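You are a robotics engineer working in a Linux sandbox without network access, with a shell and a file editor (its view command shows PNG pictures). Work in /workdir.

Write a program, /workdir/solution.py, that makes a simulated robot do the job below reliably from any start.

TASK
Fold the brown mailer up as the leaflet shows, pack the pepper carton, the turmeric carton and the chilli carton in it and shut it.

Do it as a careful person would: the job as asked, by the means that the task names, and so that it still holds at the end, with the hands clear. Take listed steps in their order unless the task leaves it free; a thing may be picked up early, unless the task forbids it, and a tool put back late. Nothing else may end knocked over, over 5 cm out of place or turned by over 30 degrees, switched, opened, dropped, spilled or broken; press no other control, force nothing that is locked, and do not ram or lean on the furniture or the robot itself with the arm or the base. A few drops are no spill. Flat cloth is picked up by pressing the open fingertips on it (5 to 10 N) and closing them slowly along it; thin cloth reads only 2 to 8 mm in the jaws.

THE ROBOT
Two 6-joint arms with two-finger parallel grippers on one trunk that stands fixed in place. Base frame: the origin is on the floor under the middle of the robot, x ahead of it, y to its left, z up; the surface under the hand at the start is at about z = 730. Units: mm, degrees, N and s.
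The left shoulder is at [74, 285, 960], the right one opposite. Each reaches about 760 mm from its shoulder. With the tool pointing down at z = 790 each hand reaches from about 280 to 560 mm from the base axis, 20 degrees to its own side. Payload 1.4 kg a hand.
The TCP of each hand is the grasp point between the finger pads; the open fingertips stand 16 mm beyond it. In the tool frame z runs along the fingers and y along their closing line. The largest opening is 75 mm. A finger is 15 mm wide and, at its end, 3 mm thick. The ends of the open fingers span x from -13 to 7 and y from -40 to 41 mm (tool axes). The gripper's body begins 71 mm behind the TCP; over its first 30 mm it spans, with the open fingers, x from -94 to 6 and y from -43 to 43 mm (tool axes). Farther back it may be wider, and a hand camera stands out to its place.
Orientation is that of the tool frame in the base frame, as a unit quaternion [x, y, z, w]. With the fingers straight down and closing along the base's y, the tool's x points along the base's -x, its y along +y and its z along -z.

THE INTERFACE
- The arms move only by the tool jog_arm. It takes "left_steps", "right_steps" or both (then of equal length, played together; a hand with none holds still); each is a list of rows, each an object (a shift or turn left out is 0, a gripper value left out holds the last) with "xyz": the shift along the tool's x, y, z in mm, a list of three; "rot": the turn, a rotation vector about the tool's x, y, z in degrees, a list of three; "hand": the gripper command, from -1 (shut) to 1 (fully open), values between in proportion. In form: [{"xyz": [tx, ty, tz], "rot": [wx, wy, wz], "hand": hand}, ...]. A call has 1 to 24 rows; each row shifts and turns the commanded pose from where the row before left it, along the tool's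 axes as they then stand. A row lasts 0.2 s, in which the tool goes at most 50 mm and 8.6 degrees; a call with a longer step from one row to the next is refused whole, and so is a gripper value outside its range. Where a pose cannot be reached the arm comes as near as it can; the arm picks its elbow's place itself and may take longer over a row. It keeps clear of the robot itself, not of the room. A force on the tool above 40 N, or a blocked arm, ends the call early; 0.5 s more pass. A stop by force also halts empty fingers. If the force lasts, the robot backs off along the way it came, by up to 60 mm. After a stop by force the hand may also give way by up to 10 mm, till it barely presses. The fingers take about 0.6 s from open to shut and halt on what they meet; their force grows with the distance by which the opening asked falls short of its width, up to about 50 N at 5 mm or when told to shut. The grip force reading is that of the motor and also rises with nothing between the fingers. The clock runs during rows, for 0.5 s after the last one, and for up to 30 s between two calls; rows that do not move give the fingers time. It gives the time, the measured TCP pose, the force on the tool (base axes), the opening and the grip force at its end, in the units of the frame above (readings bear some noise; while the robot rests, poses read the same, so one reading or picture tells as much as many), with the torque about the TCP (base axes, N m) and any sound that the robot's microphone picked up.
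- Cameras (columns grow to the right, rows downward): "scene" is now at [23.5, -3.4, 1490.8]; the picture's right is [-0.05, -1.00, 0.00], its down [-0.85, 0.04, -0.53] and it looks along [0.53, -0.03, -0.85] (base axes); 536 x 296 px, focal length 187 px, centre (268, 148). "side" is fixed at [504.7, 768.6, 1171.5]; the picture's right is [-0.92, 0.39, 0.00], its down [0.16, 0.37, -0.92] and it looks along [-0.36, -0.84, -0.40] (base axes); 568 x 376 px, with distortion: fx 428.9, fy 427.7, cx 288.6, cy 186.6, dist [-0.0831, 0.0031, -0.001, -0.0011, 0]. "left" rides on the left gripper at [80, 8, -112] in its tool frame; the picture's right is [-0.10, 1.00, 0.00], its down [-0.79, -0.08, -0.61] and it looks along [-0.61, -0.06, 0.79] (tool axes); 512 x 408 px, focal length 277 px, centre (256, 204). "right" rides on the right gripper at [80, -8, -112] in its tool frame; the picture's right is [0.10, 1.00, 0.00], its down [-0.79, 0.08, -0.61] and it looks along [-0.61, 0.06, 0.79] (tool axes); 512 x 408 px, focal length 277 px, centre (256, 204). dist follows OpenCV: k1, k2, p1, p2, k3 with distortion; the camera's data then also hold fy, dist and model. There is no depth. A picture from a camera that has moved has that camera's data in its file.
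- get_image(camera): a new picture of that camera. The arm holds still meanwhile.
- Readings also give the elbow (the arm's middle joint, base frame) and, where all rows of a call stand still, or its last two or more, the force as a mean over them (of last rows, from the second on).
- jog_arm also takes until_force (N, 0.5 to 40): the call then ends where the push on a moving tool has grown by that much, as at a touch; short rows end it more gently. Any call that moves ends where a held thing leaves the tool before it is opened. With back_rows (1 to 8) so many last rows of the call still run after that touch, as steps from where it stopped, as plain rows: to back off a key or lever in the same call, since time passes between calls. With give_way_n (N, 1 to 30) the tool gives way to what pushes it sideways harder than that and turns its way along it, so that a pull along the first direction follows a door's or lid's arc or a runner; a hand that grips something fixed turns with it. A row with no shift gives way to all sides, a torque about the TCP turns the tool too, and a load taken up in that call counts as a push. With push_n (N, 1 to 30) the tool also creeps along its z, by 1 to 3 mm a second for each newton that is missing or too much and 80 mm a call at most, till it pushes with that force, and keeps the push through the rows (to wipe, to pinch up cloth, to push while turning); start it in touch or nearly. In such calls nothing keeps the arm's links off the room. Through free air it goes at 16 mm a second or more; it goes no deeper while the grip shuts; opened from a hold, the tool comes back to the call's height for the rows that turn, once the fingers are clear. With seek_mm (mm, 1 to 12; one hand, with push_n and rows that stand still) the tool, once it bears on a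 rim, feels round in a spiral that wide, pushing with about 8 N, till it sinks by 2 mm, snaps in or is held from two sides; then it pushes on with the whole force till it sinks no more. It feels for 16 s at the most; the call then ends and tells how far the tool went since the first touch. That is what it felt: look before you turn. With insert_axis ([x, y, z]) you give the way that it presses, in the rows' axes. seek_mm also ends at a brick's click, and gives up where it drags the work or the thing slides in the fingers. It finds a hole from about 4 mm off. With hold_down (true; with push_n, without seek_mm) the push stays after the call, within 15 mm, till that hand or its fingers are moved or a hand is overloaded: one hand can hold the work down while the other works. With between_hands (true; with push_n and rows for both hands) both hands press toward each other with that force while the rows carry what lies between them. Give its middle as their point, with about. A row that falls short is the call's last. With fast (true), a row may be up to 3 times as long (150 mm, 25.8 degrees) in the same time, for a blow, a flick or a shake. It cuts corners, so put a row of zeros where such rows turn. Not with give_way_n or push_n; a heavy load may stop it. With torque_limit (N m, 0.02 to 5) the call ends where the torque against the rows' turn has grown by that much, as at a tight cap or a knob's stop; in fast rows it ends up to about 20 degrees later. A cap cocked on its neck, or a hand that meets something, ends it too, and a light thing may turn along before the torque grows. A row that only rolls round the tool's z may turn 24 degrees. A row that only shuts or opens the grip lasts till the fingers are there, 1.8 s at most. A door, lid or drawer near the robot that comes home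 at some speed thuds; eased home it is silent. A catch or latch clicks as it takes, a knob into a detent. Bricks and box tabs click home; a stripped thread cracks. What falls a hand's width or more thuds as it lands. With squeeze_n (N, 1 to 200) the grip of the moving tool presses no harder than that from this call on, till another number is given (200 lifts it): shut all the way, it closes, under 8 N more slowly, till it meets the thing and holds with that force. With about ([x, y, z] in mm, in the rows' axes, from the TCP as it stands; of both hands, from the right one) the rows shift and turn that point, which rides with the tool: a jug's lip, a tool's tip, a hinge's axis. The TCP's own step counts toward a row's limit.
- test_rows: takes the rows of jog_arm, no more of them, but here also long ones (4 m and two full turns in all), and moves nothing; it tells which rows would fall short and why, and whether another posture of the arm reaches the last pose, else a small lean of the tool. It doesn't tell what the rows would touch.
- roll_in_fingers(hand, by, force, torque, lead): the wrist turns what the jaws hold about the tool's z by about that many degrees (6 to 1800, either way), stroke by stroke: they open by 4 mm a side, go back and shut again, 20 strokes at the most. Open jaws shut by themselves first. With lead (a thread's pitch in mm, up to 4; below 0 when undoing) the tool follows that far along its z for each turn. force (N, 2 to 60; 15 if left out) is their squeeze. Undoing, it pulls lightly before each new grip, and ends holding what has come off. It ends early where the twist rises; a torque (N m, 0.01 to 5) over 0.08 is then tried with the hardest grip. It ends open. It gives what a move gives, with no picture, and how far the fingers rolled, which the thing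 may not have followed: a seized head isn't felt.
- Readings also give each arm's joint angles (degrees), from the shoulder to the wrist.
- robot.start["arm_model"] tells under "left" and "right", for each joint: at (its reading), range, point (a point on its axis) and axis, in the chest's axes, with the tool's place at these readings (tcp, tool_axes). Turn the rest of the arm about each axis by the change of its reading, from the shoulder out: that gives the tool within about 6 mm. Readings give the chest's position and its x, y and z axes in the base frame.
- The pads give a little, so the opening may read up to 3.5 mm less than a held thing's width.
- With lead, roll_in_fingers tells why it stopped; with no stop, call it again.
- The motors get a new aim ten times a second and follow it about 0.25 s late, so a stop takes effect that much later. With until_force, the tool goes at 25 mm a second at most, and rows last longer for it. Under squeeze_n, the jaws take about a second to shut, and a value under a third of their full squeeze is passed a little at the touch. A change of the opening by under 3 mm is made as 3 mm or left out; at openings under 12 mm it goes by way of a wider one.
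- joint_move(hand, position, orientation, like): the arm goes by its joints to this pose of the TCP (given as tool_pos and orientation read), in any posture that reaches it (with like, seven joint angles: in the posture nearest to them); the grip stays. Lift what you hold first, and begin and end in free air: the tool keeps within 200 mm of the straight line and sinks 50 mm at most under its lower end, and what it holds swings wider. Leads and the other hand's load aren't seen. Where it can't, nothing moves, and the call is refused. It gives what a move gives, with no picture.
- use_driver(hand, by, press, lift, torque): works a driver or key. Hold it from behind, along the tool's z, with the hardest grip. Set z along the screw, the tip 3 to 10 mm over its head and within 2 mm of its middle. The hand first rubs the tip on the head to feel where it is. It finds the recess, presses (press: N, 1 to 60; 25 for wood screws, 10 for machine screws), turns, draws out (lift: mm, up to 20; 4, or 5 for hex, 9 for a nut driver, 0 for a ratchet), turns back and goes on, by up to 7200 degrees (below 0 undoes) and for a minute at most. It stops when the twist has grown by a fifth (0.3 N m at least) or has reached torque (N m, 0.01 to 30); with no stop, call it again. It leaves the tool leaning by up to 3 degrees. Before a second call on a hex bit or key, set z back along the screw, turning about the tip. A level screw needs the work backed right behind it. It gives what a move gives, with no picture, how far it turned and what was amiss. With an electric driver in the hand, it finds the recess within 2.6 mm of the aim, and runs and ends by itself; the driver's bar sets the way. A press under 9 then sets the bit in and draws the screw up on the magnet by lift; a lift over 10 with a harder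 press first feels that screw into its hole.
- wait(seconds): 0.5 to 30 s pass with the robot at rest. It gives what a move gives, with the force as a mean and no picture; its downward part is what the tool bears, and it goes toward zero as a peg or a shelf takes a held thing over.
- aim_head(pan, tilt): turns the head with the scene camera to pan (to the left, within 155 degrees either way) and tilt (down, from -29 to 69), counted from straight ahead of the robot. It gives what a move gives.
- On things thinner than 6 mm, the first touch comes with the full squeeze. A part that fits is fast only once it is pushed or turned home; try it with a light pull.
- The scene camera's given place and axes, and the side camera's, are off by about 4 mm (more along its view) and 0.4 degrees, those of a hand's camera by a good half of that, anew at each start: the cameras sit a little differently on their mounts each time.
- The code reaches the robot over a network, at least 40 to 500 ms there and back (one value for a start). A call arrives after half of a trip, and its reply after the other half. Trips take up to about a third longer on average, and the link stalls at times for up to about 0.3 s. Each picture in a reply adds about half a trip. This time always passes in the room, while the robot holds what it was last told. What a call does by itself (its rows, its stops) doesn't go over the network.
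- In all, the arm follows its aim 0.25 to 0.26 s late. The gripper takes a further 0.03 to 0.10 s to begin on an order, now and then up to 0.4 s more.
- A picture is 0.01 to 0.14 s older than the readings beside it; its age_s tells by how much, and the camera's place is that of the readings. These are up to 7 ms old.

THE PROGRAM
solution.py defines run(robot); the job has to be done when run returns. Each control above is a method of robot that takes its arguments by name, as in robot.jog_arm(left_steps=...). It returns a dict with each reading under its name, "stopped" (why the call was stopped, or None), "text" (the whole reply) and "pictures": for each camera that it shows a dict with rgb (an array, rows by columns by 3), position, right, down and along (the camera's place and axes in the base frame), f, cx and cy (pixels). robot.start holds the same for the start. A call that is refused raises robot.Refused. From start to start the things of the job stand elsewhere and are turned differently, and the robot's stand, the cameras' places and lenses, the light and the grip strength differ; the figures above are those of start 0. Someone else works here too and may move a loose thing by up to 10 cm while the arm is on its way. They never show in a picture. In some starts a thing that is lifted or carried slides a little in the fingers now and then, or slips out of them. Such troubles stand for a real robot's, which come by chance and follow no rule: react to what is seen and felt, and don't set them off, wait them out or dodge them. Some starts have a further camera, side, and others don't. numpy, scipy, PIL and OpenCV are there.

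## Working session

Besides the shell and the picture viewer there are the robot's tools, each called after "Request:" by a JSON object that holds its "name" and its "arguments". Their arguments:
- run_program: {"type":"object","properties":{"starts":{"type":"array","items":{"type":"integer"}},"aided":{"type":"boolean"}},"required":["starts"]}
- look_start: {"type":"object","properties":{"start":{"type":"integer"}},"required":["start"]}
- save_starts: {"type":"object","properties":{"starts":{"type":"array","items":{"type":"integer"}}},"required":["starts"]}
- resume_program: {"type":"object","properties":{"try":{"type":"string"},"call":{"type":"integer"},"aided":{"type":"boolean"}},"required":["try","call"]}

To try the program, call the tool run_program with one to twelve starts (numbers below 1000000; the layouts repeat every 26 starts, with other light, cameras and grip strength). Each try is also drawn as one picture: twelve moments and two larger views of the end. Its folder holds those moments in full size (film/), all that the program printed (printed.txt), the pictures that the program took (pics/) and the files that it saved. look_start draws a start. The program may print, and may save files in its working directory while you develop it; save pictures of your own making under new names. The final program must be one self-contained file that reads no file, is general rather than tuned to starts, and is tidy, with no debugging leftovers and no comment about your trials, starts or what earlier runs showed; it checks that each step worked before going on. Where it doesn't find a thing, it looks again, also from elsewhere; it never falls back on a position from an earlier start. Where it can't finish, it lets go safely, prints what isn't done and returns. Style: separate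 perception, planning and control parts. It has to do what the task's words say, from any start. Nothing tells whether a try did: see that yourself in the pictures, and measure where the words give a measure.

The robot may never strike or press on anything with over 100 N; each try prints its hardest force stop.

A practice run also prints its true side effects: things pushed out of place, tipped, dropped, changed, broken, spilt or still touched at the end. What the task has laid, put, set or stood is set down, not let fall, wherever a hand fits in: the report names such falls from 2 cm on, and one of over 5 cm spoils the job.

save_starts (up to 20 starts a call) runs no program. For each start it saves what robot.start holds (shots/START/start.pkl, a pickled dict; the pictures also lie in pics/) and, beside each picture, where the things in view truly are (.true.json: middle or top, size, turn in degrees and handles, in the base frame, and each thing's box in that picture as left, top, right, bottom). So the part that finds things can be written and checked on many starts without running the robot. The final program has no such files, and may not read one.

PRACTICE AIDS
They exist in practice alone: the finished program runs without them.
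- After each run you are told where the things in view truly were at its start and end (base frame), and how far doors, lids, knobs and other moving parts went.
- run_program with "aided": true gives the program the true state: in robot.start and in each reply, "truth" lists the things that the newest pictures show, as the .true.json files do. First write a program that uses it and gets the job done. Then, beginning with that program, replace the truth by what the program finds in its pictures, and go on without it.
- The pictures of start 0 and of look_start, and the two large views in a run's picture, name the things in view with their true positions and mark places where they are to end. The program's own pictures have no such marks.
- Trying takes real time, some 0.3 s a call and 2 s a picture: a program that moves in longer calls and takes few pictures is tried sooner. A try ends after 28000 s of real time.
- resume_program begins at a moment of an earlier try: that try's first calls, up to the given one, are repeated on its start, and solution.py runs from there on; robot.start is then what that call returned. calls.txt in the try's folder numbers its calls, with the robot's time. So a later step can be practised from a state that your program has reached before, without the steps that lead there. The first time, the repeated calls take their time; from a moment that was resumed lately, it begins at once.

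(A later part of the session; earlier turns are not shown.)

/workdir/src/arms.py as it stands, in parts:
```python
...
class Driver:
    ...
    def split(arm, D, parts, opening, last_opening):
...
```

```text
truly, at the end (base frame, mm): brown mailer middle [401.0, 46.0, 741.0], turned -94.0 degrees; pepper carton middle [412.0, 89.0, 750.0], turned -94.0 degrees; brown mailer inside top [405.0, 46.0, 742.0], turned -94.0 degrees; turmeric carton middle [408.0, 49.0, 750.0], turned -94.0 degrees; chilli carton middle [409.0, 8.0, 750.0], turned -94.0 degrees; brown mailer right wall top middle [395.0, -37.0, 793.0], turned to 87.6 degrees (shut 90.0, open 0.0); brown mailer left wall top middle [406.0, 130.0, 793.0], turned to 90.9 degrees (shut 90.0, open 0.0); brown mailer right lid wing middle [394.0, -26.0, 776.0], turned to 103.3 degrees (shut 90.0, open 0.0); brown mailer right front ear middle [369.0, -35.0, 766.0], turned to 89.4 degrees (shut 90.0, open 0.0); brown mailer right inner wall middle [395.0, -34.0, 768.0], turned to 91.6 degrees (shut 90.0, open 0.0); brown mailer right outer wall middle [395.0, -39.0, 767.0], turned to 89.5 degrees (shut 90.0, open 0.0); brown mailer left front ear middle [379.0, 132.0, 766.0], turned to 89.4 degrees (shut 90.0, open 0.0); brown mailer left lid wing middle [404.0, 123.0, 775.0], turned to 93.8 degrees (shut 90.0, open 0.0); brown mailer lid middle [400.0, 46.0, 794.0], turned to 86.9 degrees (shut 90.0, open 0.0); brown mailer left outer wall middle [406.0, 132.0, 767.0], turned to 89.5 degrees (shut 90.0, open 0.0); brown mailer left inner wall middle [406.0, 127.0, 768.0], turned to 88.3 degrees (shut 90.0, open 0.0)
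truly, parts that move: brown mailer left inner wall turns from 90 (shut) to 0 (open) degrees: -0 at the start, -0 to 102.7 on the way, 88.3 at the end; brown mailer left wall top turns from 90 (shut) to 0 (open) degrees: -0 at the start, -0.8 to 100.5 on the way, 90.9 at the end; brown mailer left outer wall turns from 90 (shut) to 0 (open) degrees: 0 at the start, -0.1 to 90.5 on the way, 89.5 at the end; brown mailer left front ear turns from 90 (shut) to 0 (open) degrees: -0 at the start, -4.3 to 172 on the way, 89.4 at the end; brown mailer left back ear turns from 90 (shut) to 0 (open) degrees: 0 at the start, -44 to 172 on the way, 89.4 at the end; brown mailer front wall turns from 90 (shut) to 0 (open) degrees: 0 at the start, 0 to 145.3 on the way, 89.1 at the end; brown mailer left lid wing turns from 90 (shut) to 0 (open) degrees: 0 at the start, -5.7 to 172 on the way, 93.8 at the end; brown mailer right front ear turns from 90 (shut) to 0 (open) degrees: -0 at the start, -13.3 to 172 on the way, 89.4 at the end
#0 0s looking for the blank
#11 16s folding the front wall up
#76 134s lifting the lid
#95 180s folding the back wall up
#105 210s folding the ears in
#120 245s folding the ears in
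#127 261s folding the ears in
#143 296s folding the ears in
#150 313s rolling the side walls in
#175 373s rolling the side walls in
#197 422s packing the pepper carton
#214 458s packing the turmeric carton
#231 497s packing the chilli carton
#266 571s pushing the cartons together
#276 589s shutting the lid
{'innerL': 88, 'topL': 91, 'outerL': 90, 'fearL': 89, 'bearL': 89, 'front': 89, 'wingL': 94, 'fearR': 89, 'back': 92, 'lid': 87, 'outerR': 90, 'topR': 88, 'innerR': 92, 'bearR': 89, 'wingR': 103, 'tuck': 93}
ALL DONE 684.5

start 118: the program ran to its end; ended at 657 s after 356 calls; force stops 0; side effects: none; picture: runs/055_start118/film.png
truly, at the start (base frame, mm): brown mailer middle [432.0, -94.0, 741.0], turned -18.0 degrees; pepper carton middle [230.0, 196.0, 748.0], turned 140.0 degrees; brown mailer inside top [433.0, -90.0, 742.0], turned -18.0 degrees; turmeric carton middle [706.0, -233.0, 748.0], turned 90.0 degrees; chilli carton middle [591.0, -336.0, 748.0], turned 142.0 degrees; brown mailer left front ear middle [312.0, -130.0, 741.0], turned to -0.0 degrees (shut 90.0, open 0.0); brown mailer front wall middle [410.0, -162.0, 741.0], turned to 0.0 degrees (shut 90.0, open 0.0); brown mailer left inner wall middle [272.0, -43.0, 741.0], turned to -0.0 degrees (shut 90.0, open 0.0); brown mailer left back ear middle [355.0, 4.0, 741.0], turned to 0.0 degrees (shut 90.0, open 0.0); brown mailer left wall top middle [298.0, -51.0, 741.0], turned to -0.0 degrees (shut 90.0, open 0.0); brown mailer left lid wing middle [383.0, 72.0, 741.0], turned to 0.0 degrees (shut 90.0, open 0.0); brown mailer left outer wall middle [325.0, -60.0, 741.0], turned to 0.0 degrees (shut 90.0, open 0.0); brown mailer right front ear middle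 [509.0, -192.0, 741.0], turned to -0.0 degrees (shut 90.0, open 0.0); sample parcel work board middle [438.0, -10.0, 735.0], turned -45.0 degrees; brown mailer back wall middle [454.0, -25.0, 741.0], turned to -0.0 degrees (shut 90.0, open 0.0); brown mailer lid middle [475.0, 42.0, 741.0], turned to -0.0 degrees (shut 90.0, open 0.0)
truly, at the end (base frame, mm): brown mailer middle [415.0, -17.0, 741.0], turned -104.0 degrees; pepper carton middle [433.0, 23.0, 750.0], turned 76.0 degrees; brown mailer inside top [419.0, -18.0, 742.0], turned -104.0 degrees; turmeric carton middle [412.0, -15.0, 750.0], turned 75.0 degrees; chilli carton middle [413.0, -58.0, 750.0], turned 75.0 degrees; brown mailer right lid wing middle [404.0, -90.0, 824.0], turned to 103.4 degrees (shut 90.0, open 0.0); brown mailer tuck flap middle [396.0, -12.0, 862.0], turned to 81.3 degrees (shut 90.0, open 0.0); brown mailer left lid wing middle [441.0, 56.0, 823.0], turned to 92.1 degrees (shut 90.0, open 0.0); brown mailer right wall top middle [395.0, -98.0, 793.0], turned to 90.2 degrees (shut 90.0, open 0.0); brown mailer left wall top middle [436.0, 64.0, 793.0], turned to 89.1 degrees (shut 90.0, open 0.0); brown mailer lid middle [438.0, -23.0, 832.0], turned to 30.1 degrees (shut 90.0, open 0.0); brown mailer right front ear middle [369.0, -92.0, 765.0], turned to 89.4 degrees (shut 90.0, open 0.0); brown mailer right outer wall middle [394.0, -100.0, 767.0], turned to 89.5 degrees (shut 90.0, open 0.0); brown mailer right inner wall middle [395.0, -95.0, 768.0], turned to 89.0 degrees (shut 90.0, open 0.0); brown mailer left front ear middle [410.0, 70.0, 765.0], turned to 89.4 degrees (shut 90.0, open 0.0); brown mailer right back ear middle [420.0, -105.0, 765.0], turned to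 89.4 degrees (shut 90.0, open 0.0)
truly, parts that move: brown mailer left front ear turns from 90 (shut) to 0 (open) degrees: -0 at the start, -7.8 to 172 on the way, 89.4 at the end; brown mailer front wall turns from 90 (shut) to 0 (open) degrees: 0 at the start, 0 to 147.5 on the way, 90.1 at the end; brown mailer left inner wall turns from 90 (shut) to 0 (open) degrees: -0 at the start, -0 to 112 on the way, 90.1 at the end; brown mailer left back ear turns from 90 (shut) to 0 (open) degrees: 0 at the start, -40.4 to 172 on the way, 89.4 at the end; brown mailer left wall top turns from 90 (shut) to 0 (open) degrees: -0 at the start, -1.1 to 101 on the way, 89.1 at the end; brown mailer left lid wing turns from 90 (shut) to 0 (open) degrees: 0 at the start, -7.9 to 172.1 on the way, 92.1 at the end; brown mailer left outer wall turns from 90 (shut) to 0 (open) degrees: 0 at the start, -0.2 to 90.5 on the way, 89.5 at the end; brown mailer right front ear turns from 90 (shut) to 0 (open) degrees: -0 at the start, -18.5 to 172 on the way, 89.4 at the end
#0 0s looking for the blank
#11 13s folding the front wall up
#65 96s lifting the lid
#84 136s folding the back wall up
#94 164s folding the ears in
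#109 194s folding the ears in
#116 208s folding the ears in
#132 239s folding the ears in
#139 253s rolling the side walls in
#163 303s rolling the side walls in
#186 348s packing the pepper carton
#212 396s packing the turmeric carton
#238 443s packing the chilli carton
#255 473s pushing the cartons together
#265 488s shutting the lid
While shutting the lid: stopped in row 9 (left hand): the held thing left the tool; the commanded pose is now the measured one.
#322 596s shutting the lid
While shutting the lid: the right hand does not reach [401. -78. 806.].
{'fearL': 89, 'front': 90, 'innerL': 90, 'bearL': 89, 'topL': 89, 'wingL': 92, 'outerL': 90, 'fearR': 89, 'back': 90, 'lid': 30, 'tuck': 81, 'wingR': 103, 'outerR': 90, 'topR': 90, 'innerR': 89, 'bearR': 89}
ALL DONE 654.9

start 122: the program ran to its end; ended at 676 s after 342 calls; force stops 0; side effects: none; picture: runs/055_start122/film.png
truly, at the start (base frame, mm): brown mailer middle [499.0, -104.0, 741.0], turned -47.0 degrees; pepper carton middle [331.0, 228.0, 748.0], turned -5.0 degrees; brown mailer inside top [502.0, -101.0, 742.0], turned -47.0 degrees; turmeric carton middle [676.0, -260.0, 748.0], turned -31.0 degrees; chilli carton middle [768.0, -223.0, 748.0], turned 61.0 degrees; brown mailer left inner wall middle [385.0, 20.0, 741.0], turned to -0.0 degrees (shut 90.0, open 0.0); brown mailer left wall top middle [404.0, 0.0, 741.0], turned to -0.0 degrees (shut 90.0, open 0.0); brown mailer left front ear middle [377.0, -75.0, 741.0], turned to -0.0 degrees (shut 90.0, open 0.0); brown mailer left outer wall middle [423.0, -21.0, 741.0], turned to 0.0 degrees (shut 90.0, open 0.0); brown mailer left back ear middle [481.0, 20.0, 741.0], turned to 0.0 degrees (shut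 90.0, open 0.0); sample parcel work board middle [487.0, 8.0, 735.0], turned -45.0 degrees; brown mailer left lid wing middle [539.0, 65.0, 741.0], turned to 0.0 degrees (shut 90.0, open 0.0); brown mailer front wall middle [446.0, -152.0, 741.0], turned to 0.0 degrees (shut 90.0, open 0.0); brown mailer back wall middle [552.0, -55.0, 741.0], turned to -0.0 degrees (shut 90.0, open 0.0); brown mailer lid middle [604.0, -7.0, 741.0], turned to -0.0 degrees (shut 90.0, open 0.0); brown mailer right front ear middle [517.0, -227.0, 741.0], turned to -0.0 degrees (shut 90.0, open 0.0)
truly, at the end (base frame, mm): brown mailer middle [396.0, 1.0, 741.0], turned -93.0 degrees; pepper carton middle [403.0, 38.0, 750.0], turned -97.0 degrees; brown mailer inside top [400.0, 1.0, 742.0], turned -93.0 degrees; turmeric carton middle [393.0, -1.0, 750.0], turned -97.0 degrees; chilli carton middle [397.0, -41.0, 750.0], turned 83.0 degrees; brown mailer right wall top middle [391.0, -83.0, 793.0], turned to 87.0 degrees (shut 90.0, open 0.0); brown mailer left wall top middle [400.0, 85.0, 793.0], turned to 90.3 degrees (shut 90.0, open 0.0); brown mailer right front ear middle [364.0, -81.0, 766.0], turned to 89.4 degrees (shut 90.0, open 0.0); brown mailer right lid wing middle [390.0, -72.0, 774.0], turned to 103.3 degrees (shut 90.0, open 0.0); brown mailer left front ear middle [374.0, 86.0, 766.0], turned to 89.4 degrees (shut 90.0, open 0.0); brown mailer left lid wing middle [399.0, 78.0, 774.0], turned to 92.1 degrees (shut 90.0, open 0.0); brown mailer right inner wall middle [391.0, -80.0, 768.0], turned to 92.2 degrees (shut 90.0, open 0.0); brown mailer right outer wall middle [390.0, -85.0, 767.0], turned to 89.5 degrees (shut 90.0, open 0.0); brown mailer left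 inner wall middle [400.0, 82.0, 768.0], turned to 88.9 degrees (shut 90.0, open 0.0); brown mailer left outer wall middle [401.0, 87.0, 767.0], turned to 89.5 degrees (shut 90.0, open 0.0); brown mailer lid middle [395.0, 1.0, 793.0], turned to 88.9 degrees (shut 90.0, open 0.0)
truly, parts that move: brown mailer left inner wall turns from 90 (shut) to 0 (open) degrees: -0 at the start, -0 to 108.1 on the way, 88.9 at the end; brown mailer left wall top turns from 90 (shut) to 0 (open) degrees: -0 at the start, -0.9 to 100.5 on the way, 90.3 at the end; brown mailer left front ear turns from 90 (shut) to 0 (open) degrees: -0 at the start, -0.3 to 172 on the way, 89.4 at the end; brown mailer left outer wall turns from 90 (shut) to 0 (open) degrees: 0 at the start, -0.1 to 90.5 on the way, 89.5 at the end; brown mailer left back ear turns from 90 (shut) to 0 (open) degrees: 0 at the start, -35.2 to 171.9 on the way, 89.4 at the end; brown mailer left lid wing turns from 90 (shut) to 0 (open) degrees: 0 at the start, -7.3 to 172.1 on the way, 92.1 at the end; brown mailer front wall turns from 90 (shut) to 0 (open) degrees: 0 at the start, 0 to 143.4 on the way, 89 at the end; brown mailer back wall turns from 90 (shut) to 0 (open) degrees: -0 at the start, -0.4 to 154.8 on the way, 91.5 at the end
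#0 0s looking for the blank
#11 16s folding the front wall up
#70 115s lifting the lid
#89 156s folding the back wall up
#99 185s folding the ears in
#114 218s folding the ears in
#121 232s folding the ears in
#137 264s folding the ears in
#144 279s rolling the side walls in
#177 345s rolling the side walls in
#200 391s packing the pepper carton
#217 427s packing the turmeric carton
#243 479s packing the chilli carton
#280 553s pushing the cartons together
#290 569s shutting the lid
{'innerL': 89, 'topL': 90, 'fearL': 89, 'outerL': 90, 'bearL': 89, 'wingL': 92, 'front': 89, 'back': 92, 'lid': 89, 'fearR': 89, 'outerR': 90, 'topR': 87, 'innerR': 92, 'bearR': 89, 'wingR': 103, 'tuck': 91}
ALL DONE 671.6

start 124: the program ran to its end; ended at 580 s after 328 calls; force stops 0; side effects: none; picture: runs/055_start124/film.png
truly, at the start (base frame, mm): brown mailer middle [453.0, 17.0, 741.0], turned -45.0 degrees; pepper carton middle [248.0, 286.0, 748.0], turned -171.0 degrees; brown mailer inside top [456.0, 20.0, 742.0], turned -45.0 degrees; turmeric carton middle [707.0, -219.0, 748.0], turned -176.0 degrees; chilli carton middle [738.0, -125.0, 748.0], turned -68.0 degrees; brown mailer left inner wall middle [334.0, 136.0, 741.0], turned to -0.0 degrees (shut 90.0, open 0.0); brown mailer left wall top middle [354.0, 116.0, 741.0], turned to -0.0 degrees (shut 90.0, open 0.0); brown mailer left outer wall middle [374.0, 96.0, 741.0], turned to 0.0 degrees (shut 90.0, open 0.0); brown mailer left front ear middle [330.0, 40.0, 741.0], turned to -0.0 degrees (shut 90.0, open 0.0); brown mailer left back ear middle [430.0, 140.0, 741.0], turned to 0.0 degrees (shut 90.0, open 0.0); brown mailer left lid wing middle [486.0, 187.0, 741.0],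 turned to 0.0 degrees (shut 90.0, open 0.0); brown mailer front wall middle [402.0, -34.0, 741.0], turned to 0.0 degrees (shut 90.0, open 0.0); brown mailer back wall middle [504.0, 68.0, 741.0], turned to -0.0 degrees (shut 90.0, open 0.0); sample parcel work board middle [501.0, 65.0, 735.0], turned -45.0 degrees; brown mailer lid middle [554.0, 118.0, 741.0], turned to -0.0 degrees (shut 90.0, open 0.0); brown mailer tuck flap middle [602.0, 166.0, 741.0], turned to -0.0 degrees (shut 90.0, open 0.0)
truly, at the end (base frame, mm): brown mailer middle [398.0, 44.0, 741.0], turned -92.0 degrees; pepper carton middle [409.0, 89.0, 750.0], turned 86.0 degrees; brown mailer inside top [402.0, 44.0, 742.0], turned -92.0 degrees; turmeric carton middle [405.0, 50.0, 750.0], turned 86.0 degrees; chilli carton middle [406.0, 9.0, 750.0], turned -94.0 degrees; brown mailer right wall top middle [396.0, -39.0, 793.0], turned to 88.1 degrees (shut 90.0, open 0.0); brown mailer left wall top middle [401.0, 128.0, 793.0], turned to 89.8 degrees (shut 90.0, open 0.0); brown mailer right lid wing middle [395.0, -29.0, 775.0], turned to 103.3 degrees (shut 90.0, open 0.0); brown mailer right front ear middle [369.0, -39.0, 766.0], turned to 89.4 degrees (shut 90.0, open 0.0); brown mailer left front ear middle [374.0, 129.0, 766.0], turned to 89.4 degrees (shut 90.0, open 0.0); brown mailer left lid wing middle [400.0, 121.0, 774.0], turned to 93.2 degrees (shut 90.0, open 0.0); brown mailer right inner wall middle [396.0, -37.0, 768.0], turned to 91.1 degrees (shut 90.0, open 0.0); brown mailer right outer wall middle [396.0, -42.0, 767.0], turned to 89.5 degrees (shut 90.0, open 0.0); brown mailer left inner wall middle [401.0, 125.0, 768.0], turned to 89.4 degrees (shut 90.0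, open 0.0); brown mailer left outer wall middle [401.0, 130.0, 767.0], turned to 89.5 degrees (shut 90.0, open 0.0); brown mailer lid middle [398.0, 44.0, 793.0], turned to 88.5 degrees (shut 90.0, open 0.0)
truly, parts that move: brown mailer left inner wall turns from 90 (shut) to 0 (open) degrees: -0 at the start, -0 to 110.9 on the way, 89.4 at the end; brown mailer left wall top turns from 90 (shut) to 0 (open) degrees: -0 at the start, -0.9 to 100.7 on the way, 89.8 at the end; brown mailer left outer wall turns from 90 (shut) to 0 (open) degrees: 0 at the start, -0.1 to 90.5 on the way, 89.5 at the end; brown mailer left front ear turns from 90 (shut) to 0 (open) degrees: -0 at the start, -2.1 to 172 on the way, 89.4 at the end; brown mailer left back ear turns from 90 (shut) to 0 (open) degrees: 0 at the start, -35.6 to 172 on the way, 89.4 at the end; brown mailer left lid wing turns from 90 (shut) to 0 (open) degrees: 0 at the start, -7.6 to 172.1 on the way, 93.2 at the end; brown mailer front wall turns from 90 (shut) to 0 (open) degrees: 0 at the start, 0 to 145.4 on the way, 89.1 at the end; brown mailer back wall turns from 90 (shut) to 0 (open) degrees: -0 at the start, -0 to 155 on the way, 91.5 at the end
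#0 0s looking for the blank
#11 12s folding the front wall up
#65 87s lifting the lid
#84 125s folding the back wall up
#94 152s folding the ears in
#109 180s folding the ears in
#116 193s folding the ears in
#132 224s folding the ears in
#139 236s rolling the side walls in
#162 283s rolling the side walls in
#185 323s packing the pepper carton
#202 358s packing the turmeric carton
#237 419s packing the chilli carton
#264 466s pushing the cartons together
#274 480s shutting the lid
{'innerL': 89, 'topL': 90, 'outerL': 90, 'fearL': 89, 'bearL': 89, 'wingL': 93, 'front': 89, 'back': 92, 'lid': 88, 'tuck': 91, 'fearR': 89, 'outerR': 90, 'topR': 88, 'innerR': 91, 'bearR': 89, 'wingR': 103}
ALL DONE 576.9

start 126: the program ran to its end; ended at 585 s after 321 calls; force stops 0; side effects: none; picture: runs/055_start126/film.png
truly, at the start (base frame, mm): brown mailer middle [472.0, 5.0, 741.0], turned -45.0 degrees; pepper carton middle [330.0, 288.0, 748.0], turned -161.0 degrees; brown mailer inside top [474.0, 8.0, 742.0], turned -45.0 degrees; turmeric carton middle [609.0, -233.0, 748.0], turned 159.0 degrees; chilli carton middle [763.0, -155.0, 748.0], turned -72.0 degrees; brown mailer left inner wall middle [353.0, 124.0, 741.0], turned to -0.0 degrees (shut 90.0, open 0.0); brown mailer left front ear middle [349.0, 28.0, 741.0], turned to -0.0 degrees (shut 90.0, open 0.0); brown mailer left wall top middle [372.0, 104.0, 741.0], turned to -0.0 degrees (shut 90.0, open 0.0); brown mailer left outer wall middle [392.0, 84.0, 741.0], turned to 0.0 degrees (shut 90.0, open 0.0); brown mailer left back ear middle [448.0, 127.0, 741.0], turned to 0.0 degrees (shut 90.0, open 0.0); brown mailer front wall middle [421.0, -46.0, 741.0], turned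 to 0.0 degrees (shut 90.0, open 0.0); brown mailer left lid wing middle [505.0, 175.0, 741.0], turned to 0.0 degrees (shut 90.0, open 0.0); brown mailer back wall middle [523.0, 56.0, 741.0], turned to -0.0 degrees (shut 90.0, open 0.0); sample parcel work board middle [520.0, 53.0, 735.0], turned -45.0 degrees; brown mailer right front ear middle [495.0, -118.0, 741.0], turned to -0.0 degrees (shut 90.0, open 0.0); brown mailer lid middle [573.0, 106.0, 741.0], turned to -0.0 degrees (shut 90.0, open 0.0)
truly, at the end (base frame, mm): brown mailer middle [403.0, 42.0, 741.0], turned -92.0 degrees; pepper carton middle [415.0, 87.0, 750.0], turned -93.0 degrees; brown mailer inside top [407.0, 42.0, 742.0], turned -92.0 degrees; turmeric carton middle [417.0, 47.0, 750.0], turned 87.0 degrees; chilli carton middle [407.0, 7.0, 750.0], turned -92.0 degrees; brown mailer right wall top middle [400.0, -42.0, 793.0], turned to 88.7 degrees (shut 90.0, open 0.0); brown mailer left wall top middle [407.0, 126.0, 793.0], turned to 89.4 degrees (shut 90.0, open 0.0); brown mailer right front ear middle [373.0, -40.0, 766.0], turned to 89.4 degrees (shut 90.0, open 0.0); brown mailer right lid wing middle [400.0, -31.0, 773.0], turned to 103.3 degrees (shut 90.0, open 0.0); brown mailer left front ear middle [380.0, 127.0, 766.0], turned to 89.4 degrees (shut 90.0, open 0.0); brown mailer left lid wing middle [406.0, 119.0, 772.0], turned to 92.7 degrees (shut 90.0, open 0.0); brown mailer right inner wall middle [400.0, -39.0, 768.0], turned to 90.5 degrees (shut 90.0, open 0.0); brown mailer right outer wall middle [400.0, -44.0, 767.0], turned to 89.5 degrees (shut 90.0, open 0.0); brown mailer left inner wall middle [407.0, 123.0, 768.0], turned to 89.8 degrees (shut 90.0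, open 0.0); brown mailer left outer wall middle [407.0, 128.0, 767.0], turned to 89.5 degrees (shut 90.0, open 0.0); brown mailer lid middle [403.0, 42.0, 791.0], turned to 91.0 degrees (shut 90.0, open 0.0)
truly, parts that move: brown mailer left inner wall turns from 90 (shut) to 0 (open) degrees: -0 at the start, -0 to 111 on the way, 89.8 at the end; brown mailer left front ear turns from 90 (shut) to 0 (open) degrees: -0 at the start, -4.4 to 172 on the way, 89.4 at the end; brown mailer left wall top turns from 90 (shut) to 0 (open) degrees: -0 at the start, -1 to 100.8 on the way, 89.4 at the end; brown mailer left outer wall turns from 90 (shut) to 0 (open) degrees: 0 at the start, -0.1 to 90.5 on the way, 89.5 at the end; brown mailer left back ear turns from 90 (shut) to 0 (open) degrees: 0 at the start, -42.7 to 172 on the way, 89.4 at the end; brown mailer front wall turns from 90 (shut) to 0 (open) degrees: 0 at the start, 0 to 145.6 on the way, 89 at the end; brown mailer left lid wing turns from 90 (shut) to 0 (open) degrees: 0 at the start, -12.5 to 172.1 on the way, 92.7 at the end; brown mailer back wall turns from 90 (shut) to 0 (open) degrees: -0 at the start, -0 to 156.7 on the way, 91.5 at the end
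#0 0s looking for the blank
#11 13s folding the front wall up
#75 106s lifting the lid
#94 146s folding the back wall up
#104 173s folding the ears in
#119 202s folding the ears in
#126 216s folding the ears in
#142 246s folding the ears in
#149 260s rolling the side walls in
#173 310s rolling the side walls in
#196 354s packing the pepper carton
#213 386s packing the turmeric carton
#230 418s packing the chilli carton
#257 468s pushing the cartons together
#267 483s shutting the lid
{'innerL': 90, 'fearL': 89, 'topL': 89, 'outerL': 90, 'bearL': 89, 'front': 89, 'wingL': 93, 'back': 92, 'fearR': 89, 'lid': 91, 'outerR': 90, 'topR': 89, 'innerR': 90, 'bearR': 89, 'wingR': 103, 'tuck': 89}
ALL DONE 582.8
```

```bash
cd /workdir; for r in 108 52 26; do echo "=== $r"; grep -v "/reach" runs/055_start$r/trace.txt | awk '/laying the blank/{f=1} f' | cut -c1-150 | head -52; done
```

```text
=== 108
#19 31s == laying the blank straight
#22 41s action2/drag M415,-28,-61 |r [-67 -61   0] F[ 6  2 12] w0 |l [168  85  -6] F[-3 -0  4] w0
#23 43s action2/drag M400,-22,-65 |r [-94 -70   0] F[ 6  2 13] w0 |l [165  93  -6] F[ 3 -2  0] w0
#24 44s action2/drag M399,-21,-65 |r [-96 -71  -0] F[ 6  4 13] w0 |l [163  93  -5] F[ 4 -1  1] w0
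#25 45s action2/drag M398,-21,-65 |r [-107  -69   -0] F[ 2  6 10] w0 |l [163  92  -6] F[-1  1  2] w0
#26 46s action2/drag M396,-22,-66 |r [-97 -74  -0] F[2 6 8] w0 |l [163  91  -6] F[-3  0  2] w0
#27 48s action2/drag M395,-22,-66 |r [-94 -75  23] F[-1  1 -2] w0 |l [164  92  24] F[-4  1 -2] w0
#30 50s look7 rl 0.17 REJECTED 0.2s
#30 50s look8 rl 0.71 FAR 2.0s dM[6.2 3.6 0. ]
#30 50s == laying the blank straight
#32 59s action2/drag M385,-9,-69 |r [ 38 -28  -0] F[ 6  3 12] w0 |l [135  59  -5] F[ 1 -2  1] w0
#33 60s action2/drag M373,1,-72 |r [ 18 -40  -0] F[ 5  4 11] w0 |l [131  63  -5] F[ 2 -2  2] w0
#34 61s action2/drag M371,1,-72 |r [ 16 -42  -0] F[ 5  6 14] w0 |l [128  65  -5] F[ 3 -2  1] w0
#35 63s action2/drag M371,1,-72 |r [ 19 -44  25] F[-1 -0 -2] w0 |l [130  62  23] F[-0  0 -1] w0
#38 65s look9 rl 0.74 0.2s dM[ 4.4  3.7 -0.1]
#38 65s == laying the blank straight
#40 70s action2/drag M371,2,-73 |r [ 83 -18  -1] F[ 4  4 12] w0 |l [129  67  -6] F[ 1 -1 -1] w0
#41 72s action2/drag M368,5,-74 |r [ 78 -23  -1] F[ 5  6 12] w0 |l [127  68  -5] F[ 3 -3  2] w0
#42 73s action2/drag M365,8,-76 |r [ 72 -29  -1] F[ 5  4 12] w0 |l [126  68  -5] F[ 2 -2  1] w0
#43 74s action2/drag M364,8,-76 |r [ 72 -30  23] F[-1  0 -2] w0 |l [127  68  23] F[-3  3 -1] w0
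#46 76s look10 rl 0.73 0.2s dM[4.2 4.4 0.5]
#46 76s == laying the blank straight
#48 82s action2/drag M365,7,-77 |r [ 83 -14  -2] F[-1  4  9] w0 |l [128  58  -6] F[ 2 -3  1] w0
#49 83s action2/drag M365,7,-77 |r [ 83 -15  -2] F[-0  5  8] w0 |l [123  61  -6] F[ 3 -4  2] w0
#50 84s action2/drag M365,7,-77 |r [ 83 -16  -2] F[1 5 9] w0 |l [122  62  -6] F[ 2 -3  1] w0
#51 85s action2/drag M365,7,-77 |r [ 83 -17  -2] F[1 5 9] w0 |l [122  63  -6] F[ 2 -2  2] w0
#52 87s action2/drag M363,6,-77 |r [ 83 -19  22] F[-0 -0 -2] w0 |l [123  62  25] F[-1  0 -2] w0
#55 88s look11 rl 0.76 0.2s dM[4.2 3.9 0.2]
#55 88s == laying the blank straight
#57 94s action2/drag M363,6,-77 |r [ 85 -13  -1] F[ 1  3 13] w0 |l [130  58  -5] F[ 1 -3  1] w0
#58 96s action2/drag M363,6,-77 |r [ 84 -14  -1] F[ 3  1 14] w0 |l [126  61  -5] F[ 3 -3  1] w0
#59 97s action2/drag M363,6,-77 |r [ 83 -15  24] F[-0  2 -2] w0 |l [127  60  24] F[-0  0 -1] w0
#62 98s look12 rl 0.74 0.1s dM[4.3 3.6 0.1]
#62 98s == laying the blank straight
#64 104s action2/drag M363,6,-77 |r [ 84 -13  -1] F[ 1  3 11] w0 |l [132  55  -6] F[ 1 -2  1] w0
#65 106s action2/drag M363,6,-77 |r [ 84 -13  -1] F[ 1  4 12] w0 |l [126  60  -6] F[ 2 -3  2] w0
#66 107s action2/drag M363,6,-78 |r [ 83 -14  24] F[-1  1 -2] w0 |l [127  60  24] F[-1  1 -2] w0
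#69 108s look13 rl 0.74 0.2s dM[4.1 4.  0.7]
#69 108s == laying the blank straight
#71 114s action2/drag M363,6,-78 |r [ 86 -13  -1] F[ 2  1 14] w0 |l [131  55  -5] F[-1  1 -0] w0
#72 116s action2/drag M363,6,-78 |r [ 85 -13  -1] F[ 2  4 15] w0 |l [127  59  -5] F[ 1 -1  0] w0
#73 117s action2/drag M363,6,-78 |r [ 85 -13  -1] F[ 4 -2 12] w0 |l [126  59  -5] F[-1  0  0] w0
#74 118s action2/drag M363,6,-78 |r [ 83 -13  24] F[-1  1 -1] w0 |l [128  60  23] F[-2  1 -1] w0
#77 120s look14 rl 0.77 0.2s dM[3.9 4.  0.3]
#77 120s == laying the blank straight
#79 126s action2/drag M364,6,-79 |r [ 84 -13  -1] F[ 1  1 14] w0 |l [133  51  -5] F[ 2 -3  2] w0
#80 127s action2/drag M364,6,-79 |r [ 83 -13  -1] F[ 1 -0 11] w0 |l [126  59  -6] F[ 2 -3  2] w0
#81 128s action2/drag M364,6,-79 |r [ 83 -12  23] F[-1  3 -2] w0 |l [129  58  23] F[-1  0 -2] w0
#84 130s look15 rl 0.77 0.2s dM[3.7 3.9 0.4]
=== 52
#19 26s == laying the blank straight
#21 33s action2/drag M246,-50,-64 |r [ 83 110   0] F[ 5 -6 12] w0 |l [134  80  -0] F[-1  5  9] w0
#22 35s action2/drag M261,-59,-52 |r [ 66 138   0] F[ 4 -6 11] w0 |l [139  58   0] F[-2  5  6] w0
#23 36s action2/drag M262,-59,-51 |r [ 64 140   1] F[ 4 -6 10] w0 |l [139  57   0] F[-1  5  8] w0
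#24 37s action2/drag M262,-59,-51 |r [ 64 141  24] F[ 1 -0 -1] w0 |l [141  58  26] F[-1 -0 -2] w0
#27 39s look7 rl 0.82 0.1s dM[ 4.9 -4.1  0.3]
#27 39s == laying the blank straight
#29 46s action2/drag M278,-69,-30 |r [92  6  0] F[-2 -6 10] w0 |l [ 98 116   0] F[-3  3  6] w0
#30 48s action2/drag M291,-69,-20 |r [101  34   1] F[-2 -6 10] w0 |l [109 102   0] F[-2  2  7] w0
#31 49s action2/drag M293,-68,-20 |r [101  38   1] F[-2 -8 10] w0 |l [110 102   0] F[-3  3  8] w0
#32 50s action2/drag M294,-68,-19 |r [102  41   1] F[-3 -7 12] w0 |l [110 101   1] F[-3  2  6] w0
#33 52s action2/drag M294,-68,-19 |r [102  42  24] F[ 1  1 -2] w0 |l [110 103  25] F[ 0 -0 -2] w0
#36 53s look8 rl 0.82 0.1s dM[ 2.3 -6.5  0. ]
#36 53s == laying the blank straight
#38 61s action2/drag M303,-68,-5 |r [ 28 -55   0] F[-5 -3 10] w0 |l [ 63 144   1] F[-6  0  6] w0
#39 62s action2/drag M313,-62,3 |r [ 45 -42  -0] F[-7 -3 12] w0 |l [ 80 139   0] F[-5  0  4] w0
#40 63s action2/drag M316,-59,5 |r [ 50 -37   0] F[-7 -4 12] w0 |l [ 84 139   1] F[-4  1  6] w0
#41 64s action2/drag M316,-60,5 |r [ 50 -35  25] F[ 0 -1 -2] w0 |l [ 82 142  25] F[-1 -0 -1] w0
#44 66s look9 rl 0.81 0.2s dM[-0.9 -6.2  0.5]
#44 66s == laying the blank straight
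#46 74s action2/drag M326,-50,23 |r [ 19 -74   0] F[-9 -2  9] w0 |l [-17 146  -0] F[-6 -1  8] w0
#47 76s action2/drag M338,-44,33 |r [ 54 -61   0] F[-8 -2 10] w0 |l [ -1 150  -0] F[-5 -1  8] w0
#48 77s action2/drag M340,-44,34 |r [ 58 -60   0] F[-8 -2 11] w0 |l [  1 150  -0] F[-6 -1  8] w0
#49 78s action2/drag M339,-44,34 |r [ 57 -60  24] F[ 1  1 -1] w0 |l [  2 152  25] F[-1 -1 -2] w0
#52 80s look10 rl 0.83 0.2s dM[-3.1 -4.8  0.4]
#52 80s == laying the blank straight
#54 87s action2/drag M360,-35,48 |r [-31 -98   0] F[-8  2 10] w0 |l [-86  92  -1] F[-2 -3  8] w0
#55 88s action2/drag M371,-29,55 |r [  -1 -104    1] F[-8  2 12] w0 |l [-84  98  -1] F[-1 -5  8] w0
#56 89s action2/drag M373,-28,56 |r [   4 -105    1] F[-7  2 10] w0 |l [-83 100  -1] F[-1 -5  8] w0
#57 91s action2/drag M373,-28,56 |r [   5 -105   23] F[-0  1 -1] w0 |l [-83 101  25] F[-2 -1 -1] w0
#60 92s look11 rl 0.84 0.1s dM[-5.1 -2.6  0.5]
#60 92s == laying the blank straight
#62 99s action2/drag M393,-4,76 |r [-54 -71  -0] F[-7  4 13] w0 |l [-119   70   -1] F[ 0 -4  7] w0
#63 100s action2/drag M402,4,85 |r [-30 -85  -0] F[-8  4 12] w0 |l [-119   79   -1] F[-0 -3  7] w0
#64 102s action2/drag M406,7,88 |r [-21 -90  -0] F[-8  3 13] w0 |l [-118   82   -1] F[-1 -5  7] w0
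#65 102s action2/drag M406,7,88 |r [-21 -90  -0] F[-1 -2 15] w0 |l [-118   82   -1] F[-1 -3  6] w0
#66 104s action2/drag M406,7,88 |r [-21 -90   0] F[-0 -2 15] w0 |l [-118   82   -1] F[-1 -2  7] w0
#67 105s action2/drag M405,6,88 |r [-24 -88  24] F[ 1 -1 -2] w0 |l [-119   81   25] F[-0 -3 -1] w0
#70 107s look12 rl 0.85 0.1s dM[-4.7  0.1 -0.1]
#70 107s == laying the blank straight
#72 112s action2/drag M405,6,88 |r [-112   -1   -2] F[-2  1 13] w0 |l [-112    4   -1] F[ 1 -2  8] w0
#73 113s action2/drag M405,6,88 |r [-111   -0   -2] F[-4  2 13] w0 |l [-111    5   -1] F[-0 -4  8] w0
#74 114s action2/drag M405,7,88 |r [-111   -0   -2] F[-4  2 13] w0 |l [-111    6   -2] F[ 1 -6  6] w0
#75 115s action2/drag M405,7,88 |r [-110   -0   -1] F[-4  2 13] w0 |l [-111    7   -1] F[ 1 -5  8] w0
#76 116s action2/drag M405,7,88 |r [-110   -0   -1] F[-5  2 12] w0 |l [-111    7   -1] F[ 0 -6  8] w0
#77 117s action2/drag M404,6,88 |r [-109   -2   23] F[-1 -1 -2] w0 |l [-114   10   25] F[ 0  0 -2] w0
#80 119s look13 rl 0.86 0.1s dM[-4.8 -0.4 -0.2]
#80 119s == laying the blank straight
#82 124s action2/drag M404,6,88 |r [-112   -1   -2] F[-1  2 13] w0 |l [-113    4   -1] F[-0 -3  8] w0
#83 126s action2/drag M404,6,88 |r [-111   -0   -1] F[-4  2 14] w0 |l [-112    6   -1] F[ 1 -4  8] w0
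#84 126s action2/drag M404,7,88 |r [-111   -0   -2] F[-4  3 13] w0 |l [-112    6   -1] F[ 0 -5  8] w0
#85 128s action2/drag M404,7,88 |r [-111   -0   -2] F[-4  2 14] w0 |l [-112    7   -1] F[ 1 -5  9] w0
=== 26
#19 30s == laying the blank straight
#21 38s action2/drag M246,3,-117 |r [121  75  -0] F[1 6 6] w0 |l [ 97 115  -1] F[ 3 -6  9] w0
#22 40s action2/drag M259,11,-127 |r [123  57  -0] F[2 4 8] w0 |l [ 82 141  -1] F[ 4 -6 11] w0
#23 42s action2/drag M259,11,-127 |r [123  55  25] F[-0  0 -1] w0 |l [ 81 141  24] F[ 1 -2  0] w0
#26 44s look7 rl 0.84 0.1s dM[-0.2 -6.5  0.2]
#26 44s == laying the blank straight
#29 53s action2/drag M274,37,-150 |r [ 86 102  -0] F[-3  4 10] w0 |l [111  10  -0] F[-2 -7 10] w0
#30 55s action2/drag M279,41,-157 |r [93 85  0] F[-2  4  6] w0 |l [117  26  -1] F[-2 -6 10] w0
#31 56s action2/drag M282,41,-159 |r [95 84  0] F[-4  2  7] w0 |l [119  32  -1] F[-2 -7 10] w0
#32 57s action2/drag M283,41,-160 |r [95 84  0] F[-4  1  8] w0 |l [119  36  -1] F[-3 -8  9] w0
#33 59s action2/drag M283,41,-160 |r [97 87 24] F[-0 -0 -3] w0 |l [119  35  23] F[-1  0 -2] w0
#36 61s look8 rl 0.84 0.1s dM[ 2.2 -6.2  0.8]
#36 61s == laying the blank straight
#38 69s action2/drag M298,50,-175 |r [ 58 144  -0] F[-5  2  6] w0 |l [ 39 -53  -1] F[-5 -4 12] w0
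#39 70s action2/drag M307,46,178 |r [ 71 132   2] F[-4  0  5] w0 |l [ 57 -34  -0] F[-6 -5 12] w0
#39 70s TROUBLE right hand out of reach, approached as far as the arm can
#40 72s withdraw/shift M307,46,178 |r [ 96 136  48] F[-1  0 -2] w0
#41 74s withdraw/shift M311,45,177 |l [ 75 -19  43] F[ 1  2 -3] w0
#42 76s clear_hands/shift M311,45,177 |r [101 180 200] F[ 1 -1 -2] w0
#43 78s clear_hands/shift M311,45,177 |l [ 82 -76 197] F[ 1  1 -2] w0
#46 80s look9 rl 0.70 0.2s dM[ 3.1 -5.   1.4]
#49 83s look10 rl 0.85 0.1s dM[ 5.8 -4.1  0.4]
#49 83s == laying the blank straight
#51 91s action2/drag M326,46,167 |r [  7 134  -3] F[-6 -0 13] w0 |l [ 20 -69  -2] F[-9 -0 16] w0
#52 93s action2/drag M341,44,156 outerL=6 |r [ 22 130  -2] F[-7 -3 10] w0 |l [ 69 -67  -2] F[-8 -1  9] w0
#53 94s action2/drag M341,44,156 |r [ 23 131  -2] F[-6 -3  8] w0 |l [ 70 -67  -2] F[-1  3 13] w0
#54 96s action2/drag M341,44,156 |r [ 23 132  -2] F[-5 -4  7] w0 |l [ 69 -67  -2] F[-0  2 11] w0
#55 97s action2/drag M341,44,156 |r [ 23 134  -2] F[-5 -5  8] w0 |l [ 67 -67  -3] F[ 2  3 10] w0
#56 98s action2/drag M335,41,156 outerL=3 |r [ 36 144  20] F[-1 -0 -1] w0 |l [ 75 -62  24] F[ 2  1 -2] w0
#59 100s look11 rl 0.81 0.1s dM[ 4.2 -1.9 -0.1]
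#59 100s == laying the blank straight
#61 109s action2/drag M338,41,154 innerL=2 |r [-52 104  -5] F[-3 -1 24] w0 |l [  50 -110   -2] F[-2  0  1] w0
#62 110s action2/drag M338,41,154 |r [-52 104  -5] F[-4 -2 23] w0 |l [  36 -110   -3] F[4 0 2] w0
#63 112s action2/drag M338,41,154 bearL=2 |r [-52 104  -5] F[-5 -4 20] w0 |l [  28 -109   -3] F[ 4 -0  2] w0
#64 113s action2/drag M337,41,154 |r [-54 105  -5] F[-3 -5 19] w0 |l [  23 -109   -4] F[5 0 3] w0
#65 114s action2/drag M337,41,154 |r [-54 105  -4] F[-4 -5 16] w0 |l [  23 -110   -3] F[4 0 2] w0
#66 116s action2/drag M334,39,154 |r [-40 122  15] F[-1  0 -2] w0 |l [  49 -110   27] F[ 2 -0 -1] w0
#69 118s look12 rl 0.19 REJECTED 0.2s
#69 118s look13 rl 0.83 FAR 2.1s dM[ 6.4 -2.   0.6]
#69 118s == laying the blank straight
#71 128s action2/drag M339,40,151 |r [-55 102  -5] F[-4 -1 23] w0 |l [  37 -111   -3] F[-4  1  2] w0
#72 130s action2/drag M339,40,151 |r [-56 103  -5] F[-3 -2 21] w0 |l [  43 -113   -3] F[2 1 2] w0
#73 131s action2/drag M339,40,151 |r [-57 103  -5] F[-1 -3 22] w0 |l [  34 -112   -3] F[ 4 -0  2] w0
#74 133s action2/drag M339,40,151 |r [-58 104  -5] F[-1 -3 19] w0 |l [  27 -112   -3] F[5 0 4] w0
#75 134s action2/drag M339,40,151 |r [-58 104  -5] F[-2 -3 21] w0 |l [  24 -112   -3] F[ 3 -0  4] w0
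#76 136s action2/drag M336,37,151 outerL=1 |r [-45 117  15] F[-1 -1 -2] w0 |l [  50 -111   27] F[ 0  0 -2] w0
#79 137s look14 rl 0.20 REJECTED 0.2s
#79 137s look15 rl 0.82 FAR 2.0s dM[ 6.7 -1.6  0.4]
#79 137s == laying the blank straight
#81 148s action2/drag M342,38,148 outerL=3 |r [-60 100  -6] F[-2 -2 24] w0 |l [  39 -115   -2] F[-4  1  1] w0
#82 150s action2/drag M342,38,148 |r [-62 100  -6] F[-1 -1 22] w0 |l [  35 -115   -3] F[4 0 3] w0
#83 151s action2/drag M342,38,148 |r [-63 100  -5] F[-1 -2 23] w0 |l [  20 -113   -3] F[ 3 -2  5] w0
```

```bash
cd /workdir; cat src/kin.py | sed -n 1,151p | grep -n "def \|class " | head -40; cat tools/replay.py | head -40; cat > /tmp/dr.py <<'Q'
import re,glob,numpy as np
rows=[]
for f in sorted(glob.glob('/workdir/runs/05[345]*/trace.txt')):
    Z={'r':[], 'l':[]}
    for l in open(f):
        if 'action2/drag' in l or '/press ' in l:
            for h,p,F in re.findall(r'\|(.) \[([^\]]*)\] F\[([^\]]*)\]',l):
                p=np.array(p.split(),float);F=np.array(F.split(),float)
                if p[2]<10: Z[h].append((p[2],F[2],np.hypot(*F[:2]),'drag' in l))
    print(f.split('/')[-2],' '.join(f"{h} drag z{np.median([a[0] for a in z if a[3]]):3.0f} Fz{np.median([a[1] for a in z if a[3]]):3.0f} Fxy{np.median([a[2] for a in z if a[3]]):3.0f}" for h,z in Z.items()), 'press',[(int(a[0]),int(a[1])) for a in Z['l'] if not a[3]])
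Q
python3 /tmp/dr.py 2>/dev/null
```

```text
14:def unit(v):
19:def rot(axis, deg):
23:def rotvec(R):
27:def from_rotvec(w):
31:def pose(R=np.eye(3), p=(0, 0, 0)):
38:def inv(T):
42:def apply(T, pts):
46:def turn_about(point, axis, deg):
51:def nudge(point, change):
57:def wrap(deg):
61:def level(x, y, yaw, z):
65:def heading(T):
69:def climb(score, start, steps, rounds=3):
87:class Kinematics:
91:    def __init__(self, model, chest):
111:    def frames(self, q):
119:    def fk(self, q):
122:    def ik(self, T):
142:    def torques(self, q, point, force):
147:    def margin(self, q):
# offline replay of the looks of a dev run
from lib import *
class FakeRobot:
    def __init__(s,start): s.start=start
def load(name):
    d=glob.glob(f'/workdir/runs/{name}')[0]; L=pickle.load(open(d+'/log.pkl','rb')); L['dir']=d
    L['files']=sorted(glob.glob(d+'/pics/*.png')); return L
def rgb_of(L,call):
    cam=L['log'][call]['args']['camera']; pos=np.array(L['log'][call]['reply']['shot']['position'])
    calls=[k for k,e in enumerate(L['log']) if e['call']=='get_image' and e['args']['camera']==cam]
    files=[f for f in L['files'] if f.endswith('_'+cam+'.png')]
    f=files[len(files)-len(calls)+calls.index(call)]
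    return cv2.imread(f)[...,::-1].copy(),f
def setup(L,k):
    look=L['looks'][k]; st=look['state']; world=World(); world.__dict__.update(pickle.loads(pickle.dumps(st['world'])))
    arms={s:Arm(s,L['start']) for s in (RIGHT,LEFT)}
    for s,(command,aim,opening,errors,reading,width) in st['arms'].items():
        a=arms[s]; a.set_errors(errors); a.command,a.aim,a.sent_opening,a.reading,a.width=command,Aim(**aim),opening,reading,width
    tr=Tracker(arms,world); tr.cov=st['cov'].copy(); tr.fits=dict(st['fits']); pics=[]
    for call,side,readings in look['pictures']:
        for s,(r,w) in readings.items(): arms[s].reading,arms[s].width=r,w
        rgb,f=rgb_of(L,call); shot=dict(L['log'][call]['reply']['shot'],rgb=rgb)
        p=Picture(shot,arms.get(side)); p.hide(TRUNK); p.shot=shot; p.file=f
        for o in arms.values(): p.hide(o.solids(o.joints(),o.width))
        pics.append(p)
    return tr,world,pics,look
def show(tr,pics,name='r',cols=2):
    ims=[]
    for p in pics:
        seen=[s for s in tr.sightings if s.picture is p]
        ims.append(draw(p.shot,seen[0],p,f'{tr.share:.2f}') if seen else p.shot['rgb'])
    tile(ims,cols,name)
053_start54 r drag z -2 Fz  8 Fxy  5 l drag z -2 Fz  6 Fxy  5 press [(-3, 15), (-4, 14), (-2, 26)]
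053_start57 r drag z -3 Fz  8 Fxy  5 l drag z -1 Fz 10 Fxy  5 press [(-3, 16), (-4, 18), (-3, 24)]
053_start58 r drag z -3 Fz  7 Fxy  6 l drag z -1 Fz  7 Fxy  6 press [(-3, 13), (-4, 14), (-3, 21)]
053_start59 r drag z -1 Fz  9 Fxy  5 l drag z  0 Fz 10 Fxy  8 press [(-3, 18), (-4, 16), (-4, 28)]
053_start60 r drag z -4 Fz  7 Fxy  5 l drag z -1 Fz  8 Fxy  5 press [(-4, 15), (-4, 15), (-3, 24)]
053_start62 r drag z -1 Fz  8 Fxy  7 l drag z -1 Fz  8 Fxy  5 press [(-3, 18), (-3, 16), (-3, 23)]
053_start65 r drag z -2 Fz  7 Fxy  3 l drag z  1 Fz 16 Fxy  3 press [(-4, 16), (-4, 15), (-2, 24)]
053_start66 r drag z -2 Fz  8 Fxy  5 l drag z -1 Fz 12 Fxy  6 press [(-4, 15), (-3, 19), (-2, 26)]
053_start70 r drag z -1 Fz  8 Fxy  6 l drag z -1 Fz  7 Fxy  5 press [(-5, 14), (-4, 15), (-3, 23)]
053_start72 r drag z -2 Fz  9 Fxy  6 l drag z -1 Fz  8 Fxy  5 press [(-3, 14), (-4, 14), (-3, 21)]
053_start74 r drag z -3 Fz  8 Fxy  5 l drag z -1 Fz  7 Fxy  5 press [(-3, 15), (-4, 15), (-3, 23)]
053_start76 r drag z -2 Fz  7 Fxy  5 l drag z -1 Fz  9 Fxy  6 press [(-3, 16), (-4, 17), (-2, 25)]
054_start103 r drag z -2 Fz  8 Fxy  5 l drag z -1 Fz  8 Fxy  5 press [(-3, 14), (-3, 16), (-2, 22)]
054_start79 r drag z -2 Fz  6 Fxy  5 l drag z -1 Fz  8 Fxy  6 press [(-3, 14), (-4, 17), (-2, 27)]
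054_start81 r drag z -2 Fz  7 Fxy  5 l drag z  0 Fz  9 Fxy  5 press [(-4, 14), (-3, 13), (-3, 23)]
054_start82 r drag z -2 Fz  8 Fxy  6 l drag z -2 Fz  7 Fxy  4 press [(-4, 17), (-4, 17), (-4, 15), (-4, 17)]
054_start87 r drag z -3 Fz  8 Fxy  5 l drag z -0 Fz  8 Fxy  6 press [(-2, 15), (-3, 16), (-2, 24)]
054_start89 r drag z -2 Fz  9 Fxy  6 l drag z -2 Fz  8 Fxy  3 press [(-3, 15), (-3, 16), (-3, 26)]
054_start90 r drag z -1 Fz 11 Fxy  5 l drag z -1 Fz  8 Fxy  6 press [(-4, 14), (-3, 15), (-4, 14), (-3, 25)]
054_start93 r drag z -1 Fz  8 Fxy  5 l drag z -1 Fz 10 Fxy  6 press [(-3, 16), (-3, 18), (-3, 28)]
054_start94 r drag z -2 Fz  9 Fxy  6 l drag z  0 Fz  9 Fxy  5 press [(-3, 17), (-2, 18), (-3, 15), (-2, 20)]
054_start95 r drag z -1 Fz  7 Fxy  4 l drag z -2 Fz 12 Fxy  7 press [(-4, 16), (-4, 19), (-3, 27)]
054_start97 r drag z -1 Fz 11 Fxy  5 l drag z -2 Fz 10 Fxy  6 press [(-4, 16), (-3, 16), (-3, 27)]
054_start99 r drag z -2 Fz  9 Fxy  6 l drag z  0 Fz  8 Fxy  6 press [(-4, 12), (-4, 15), (-3, 25)]
055_start106 r drag z -3 Fz  6 Fxy  5 l drag z -2 Fz  7 Fxy  5 press [(-4, 14), (-4, 15), (-3, 23)]
055_start108 r drag z -1 Fz 12 Fxy  5 l drag z -6 Fz  1 Fxy  3 press []
055_start110 r drag z -3 Fz  8 Fxy  5 l drag z -1 Fz  7 Fxy  5 press [(-3, 14), (-3, 13), (-2, 23)]
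055_start113 r drag z -3 Fz 10 Fxy  5 l drag z -1 Fz  8 Fxy  5 press [(-4, 15), (-4, 15), (-3, 23)]
055_start116 r drag z -2 Fz  8 Fxy  6 l drag z  0 Fz 10 Fxy  6 press [(-3, 16), (-4, 16), (-3, 25)]
055_start118 r drag z -2 Fz  7 Fxy  5 l drag z -2 Fz 10 Fxy  4 press [(-4, 16), (-4, 17), (-3, 27)]
055_start122 r drag z -2 Fz  7 Fxy  4 l drag z -2 Fz  6 Fxy  4 press [(-6, 13), (-5, 14), (-3, 26)]
055_start124 r drag z -2 Fz  8 Fxy  6 l drag z -1 Fz  8 Fxy  6 press [(-3, 16), (-4, 14), (-3, 25)]
055_start126 r drag z -2 Fz  8 Fxy  5 l drag z -1 Fz  8 Fxy  6 press [(-3, 16), (-4, 16), (-3, 25)]
055_start26 r drag z -5 Fz 20 Fxy  4 l drag z -2 Fz  4 Fxy  4 press []
055_start52 r drag z  0 Fz 12 Fxy  7 l drag z -1 Fz  8 Fxy  5 press []
055_start75 r drag z -3 Fz  6 Fxy  5 l drag z -2 Fz  7 Fxy  5 press [(-5, 15), (-4, 16), (-3, 21)]
```

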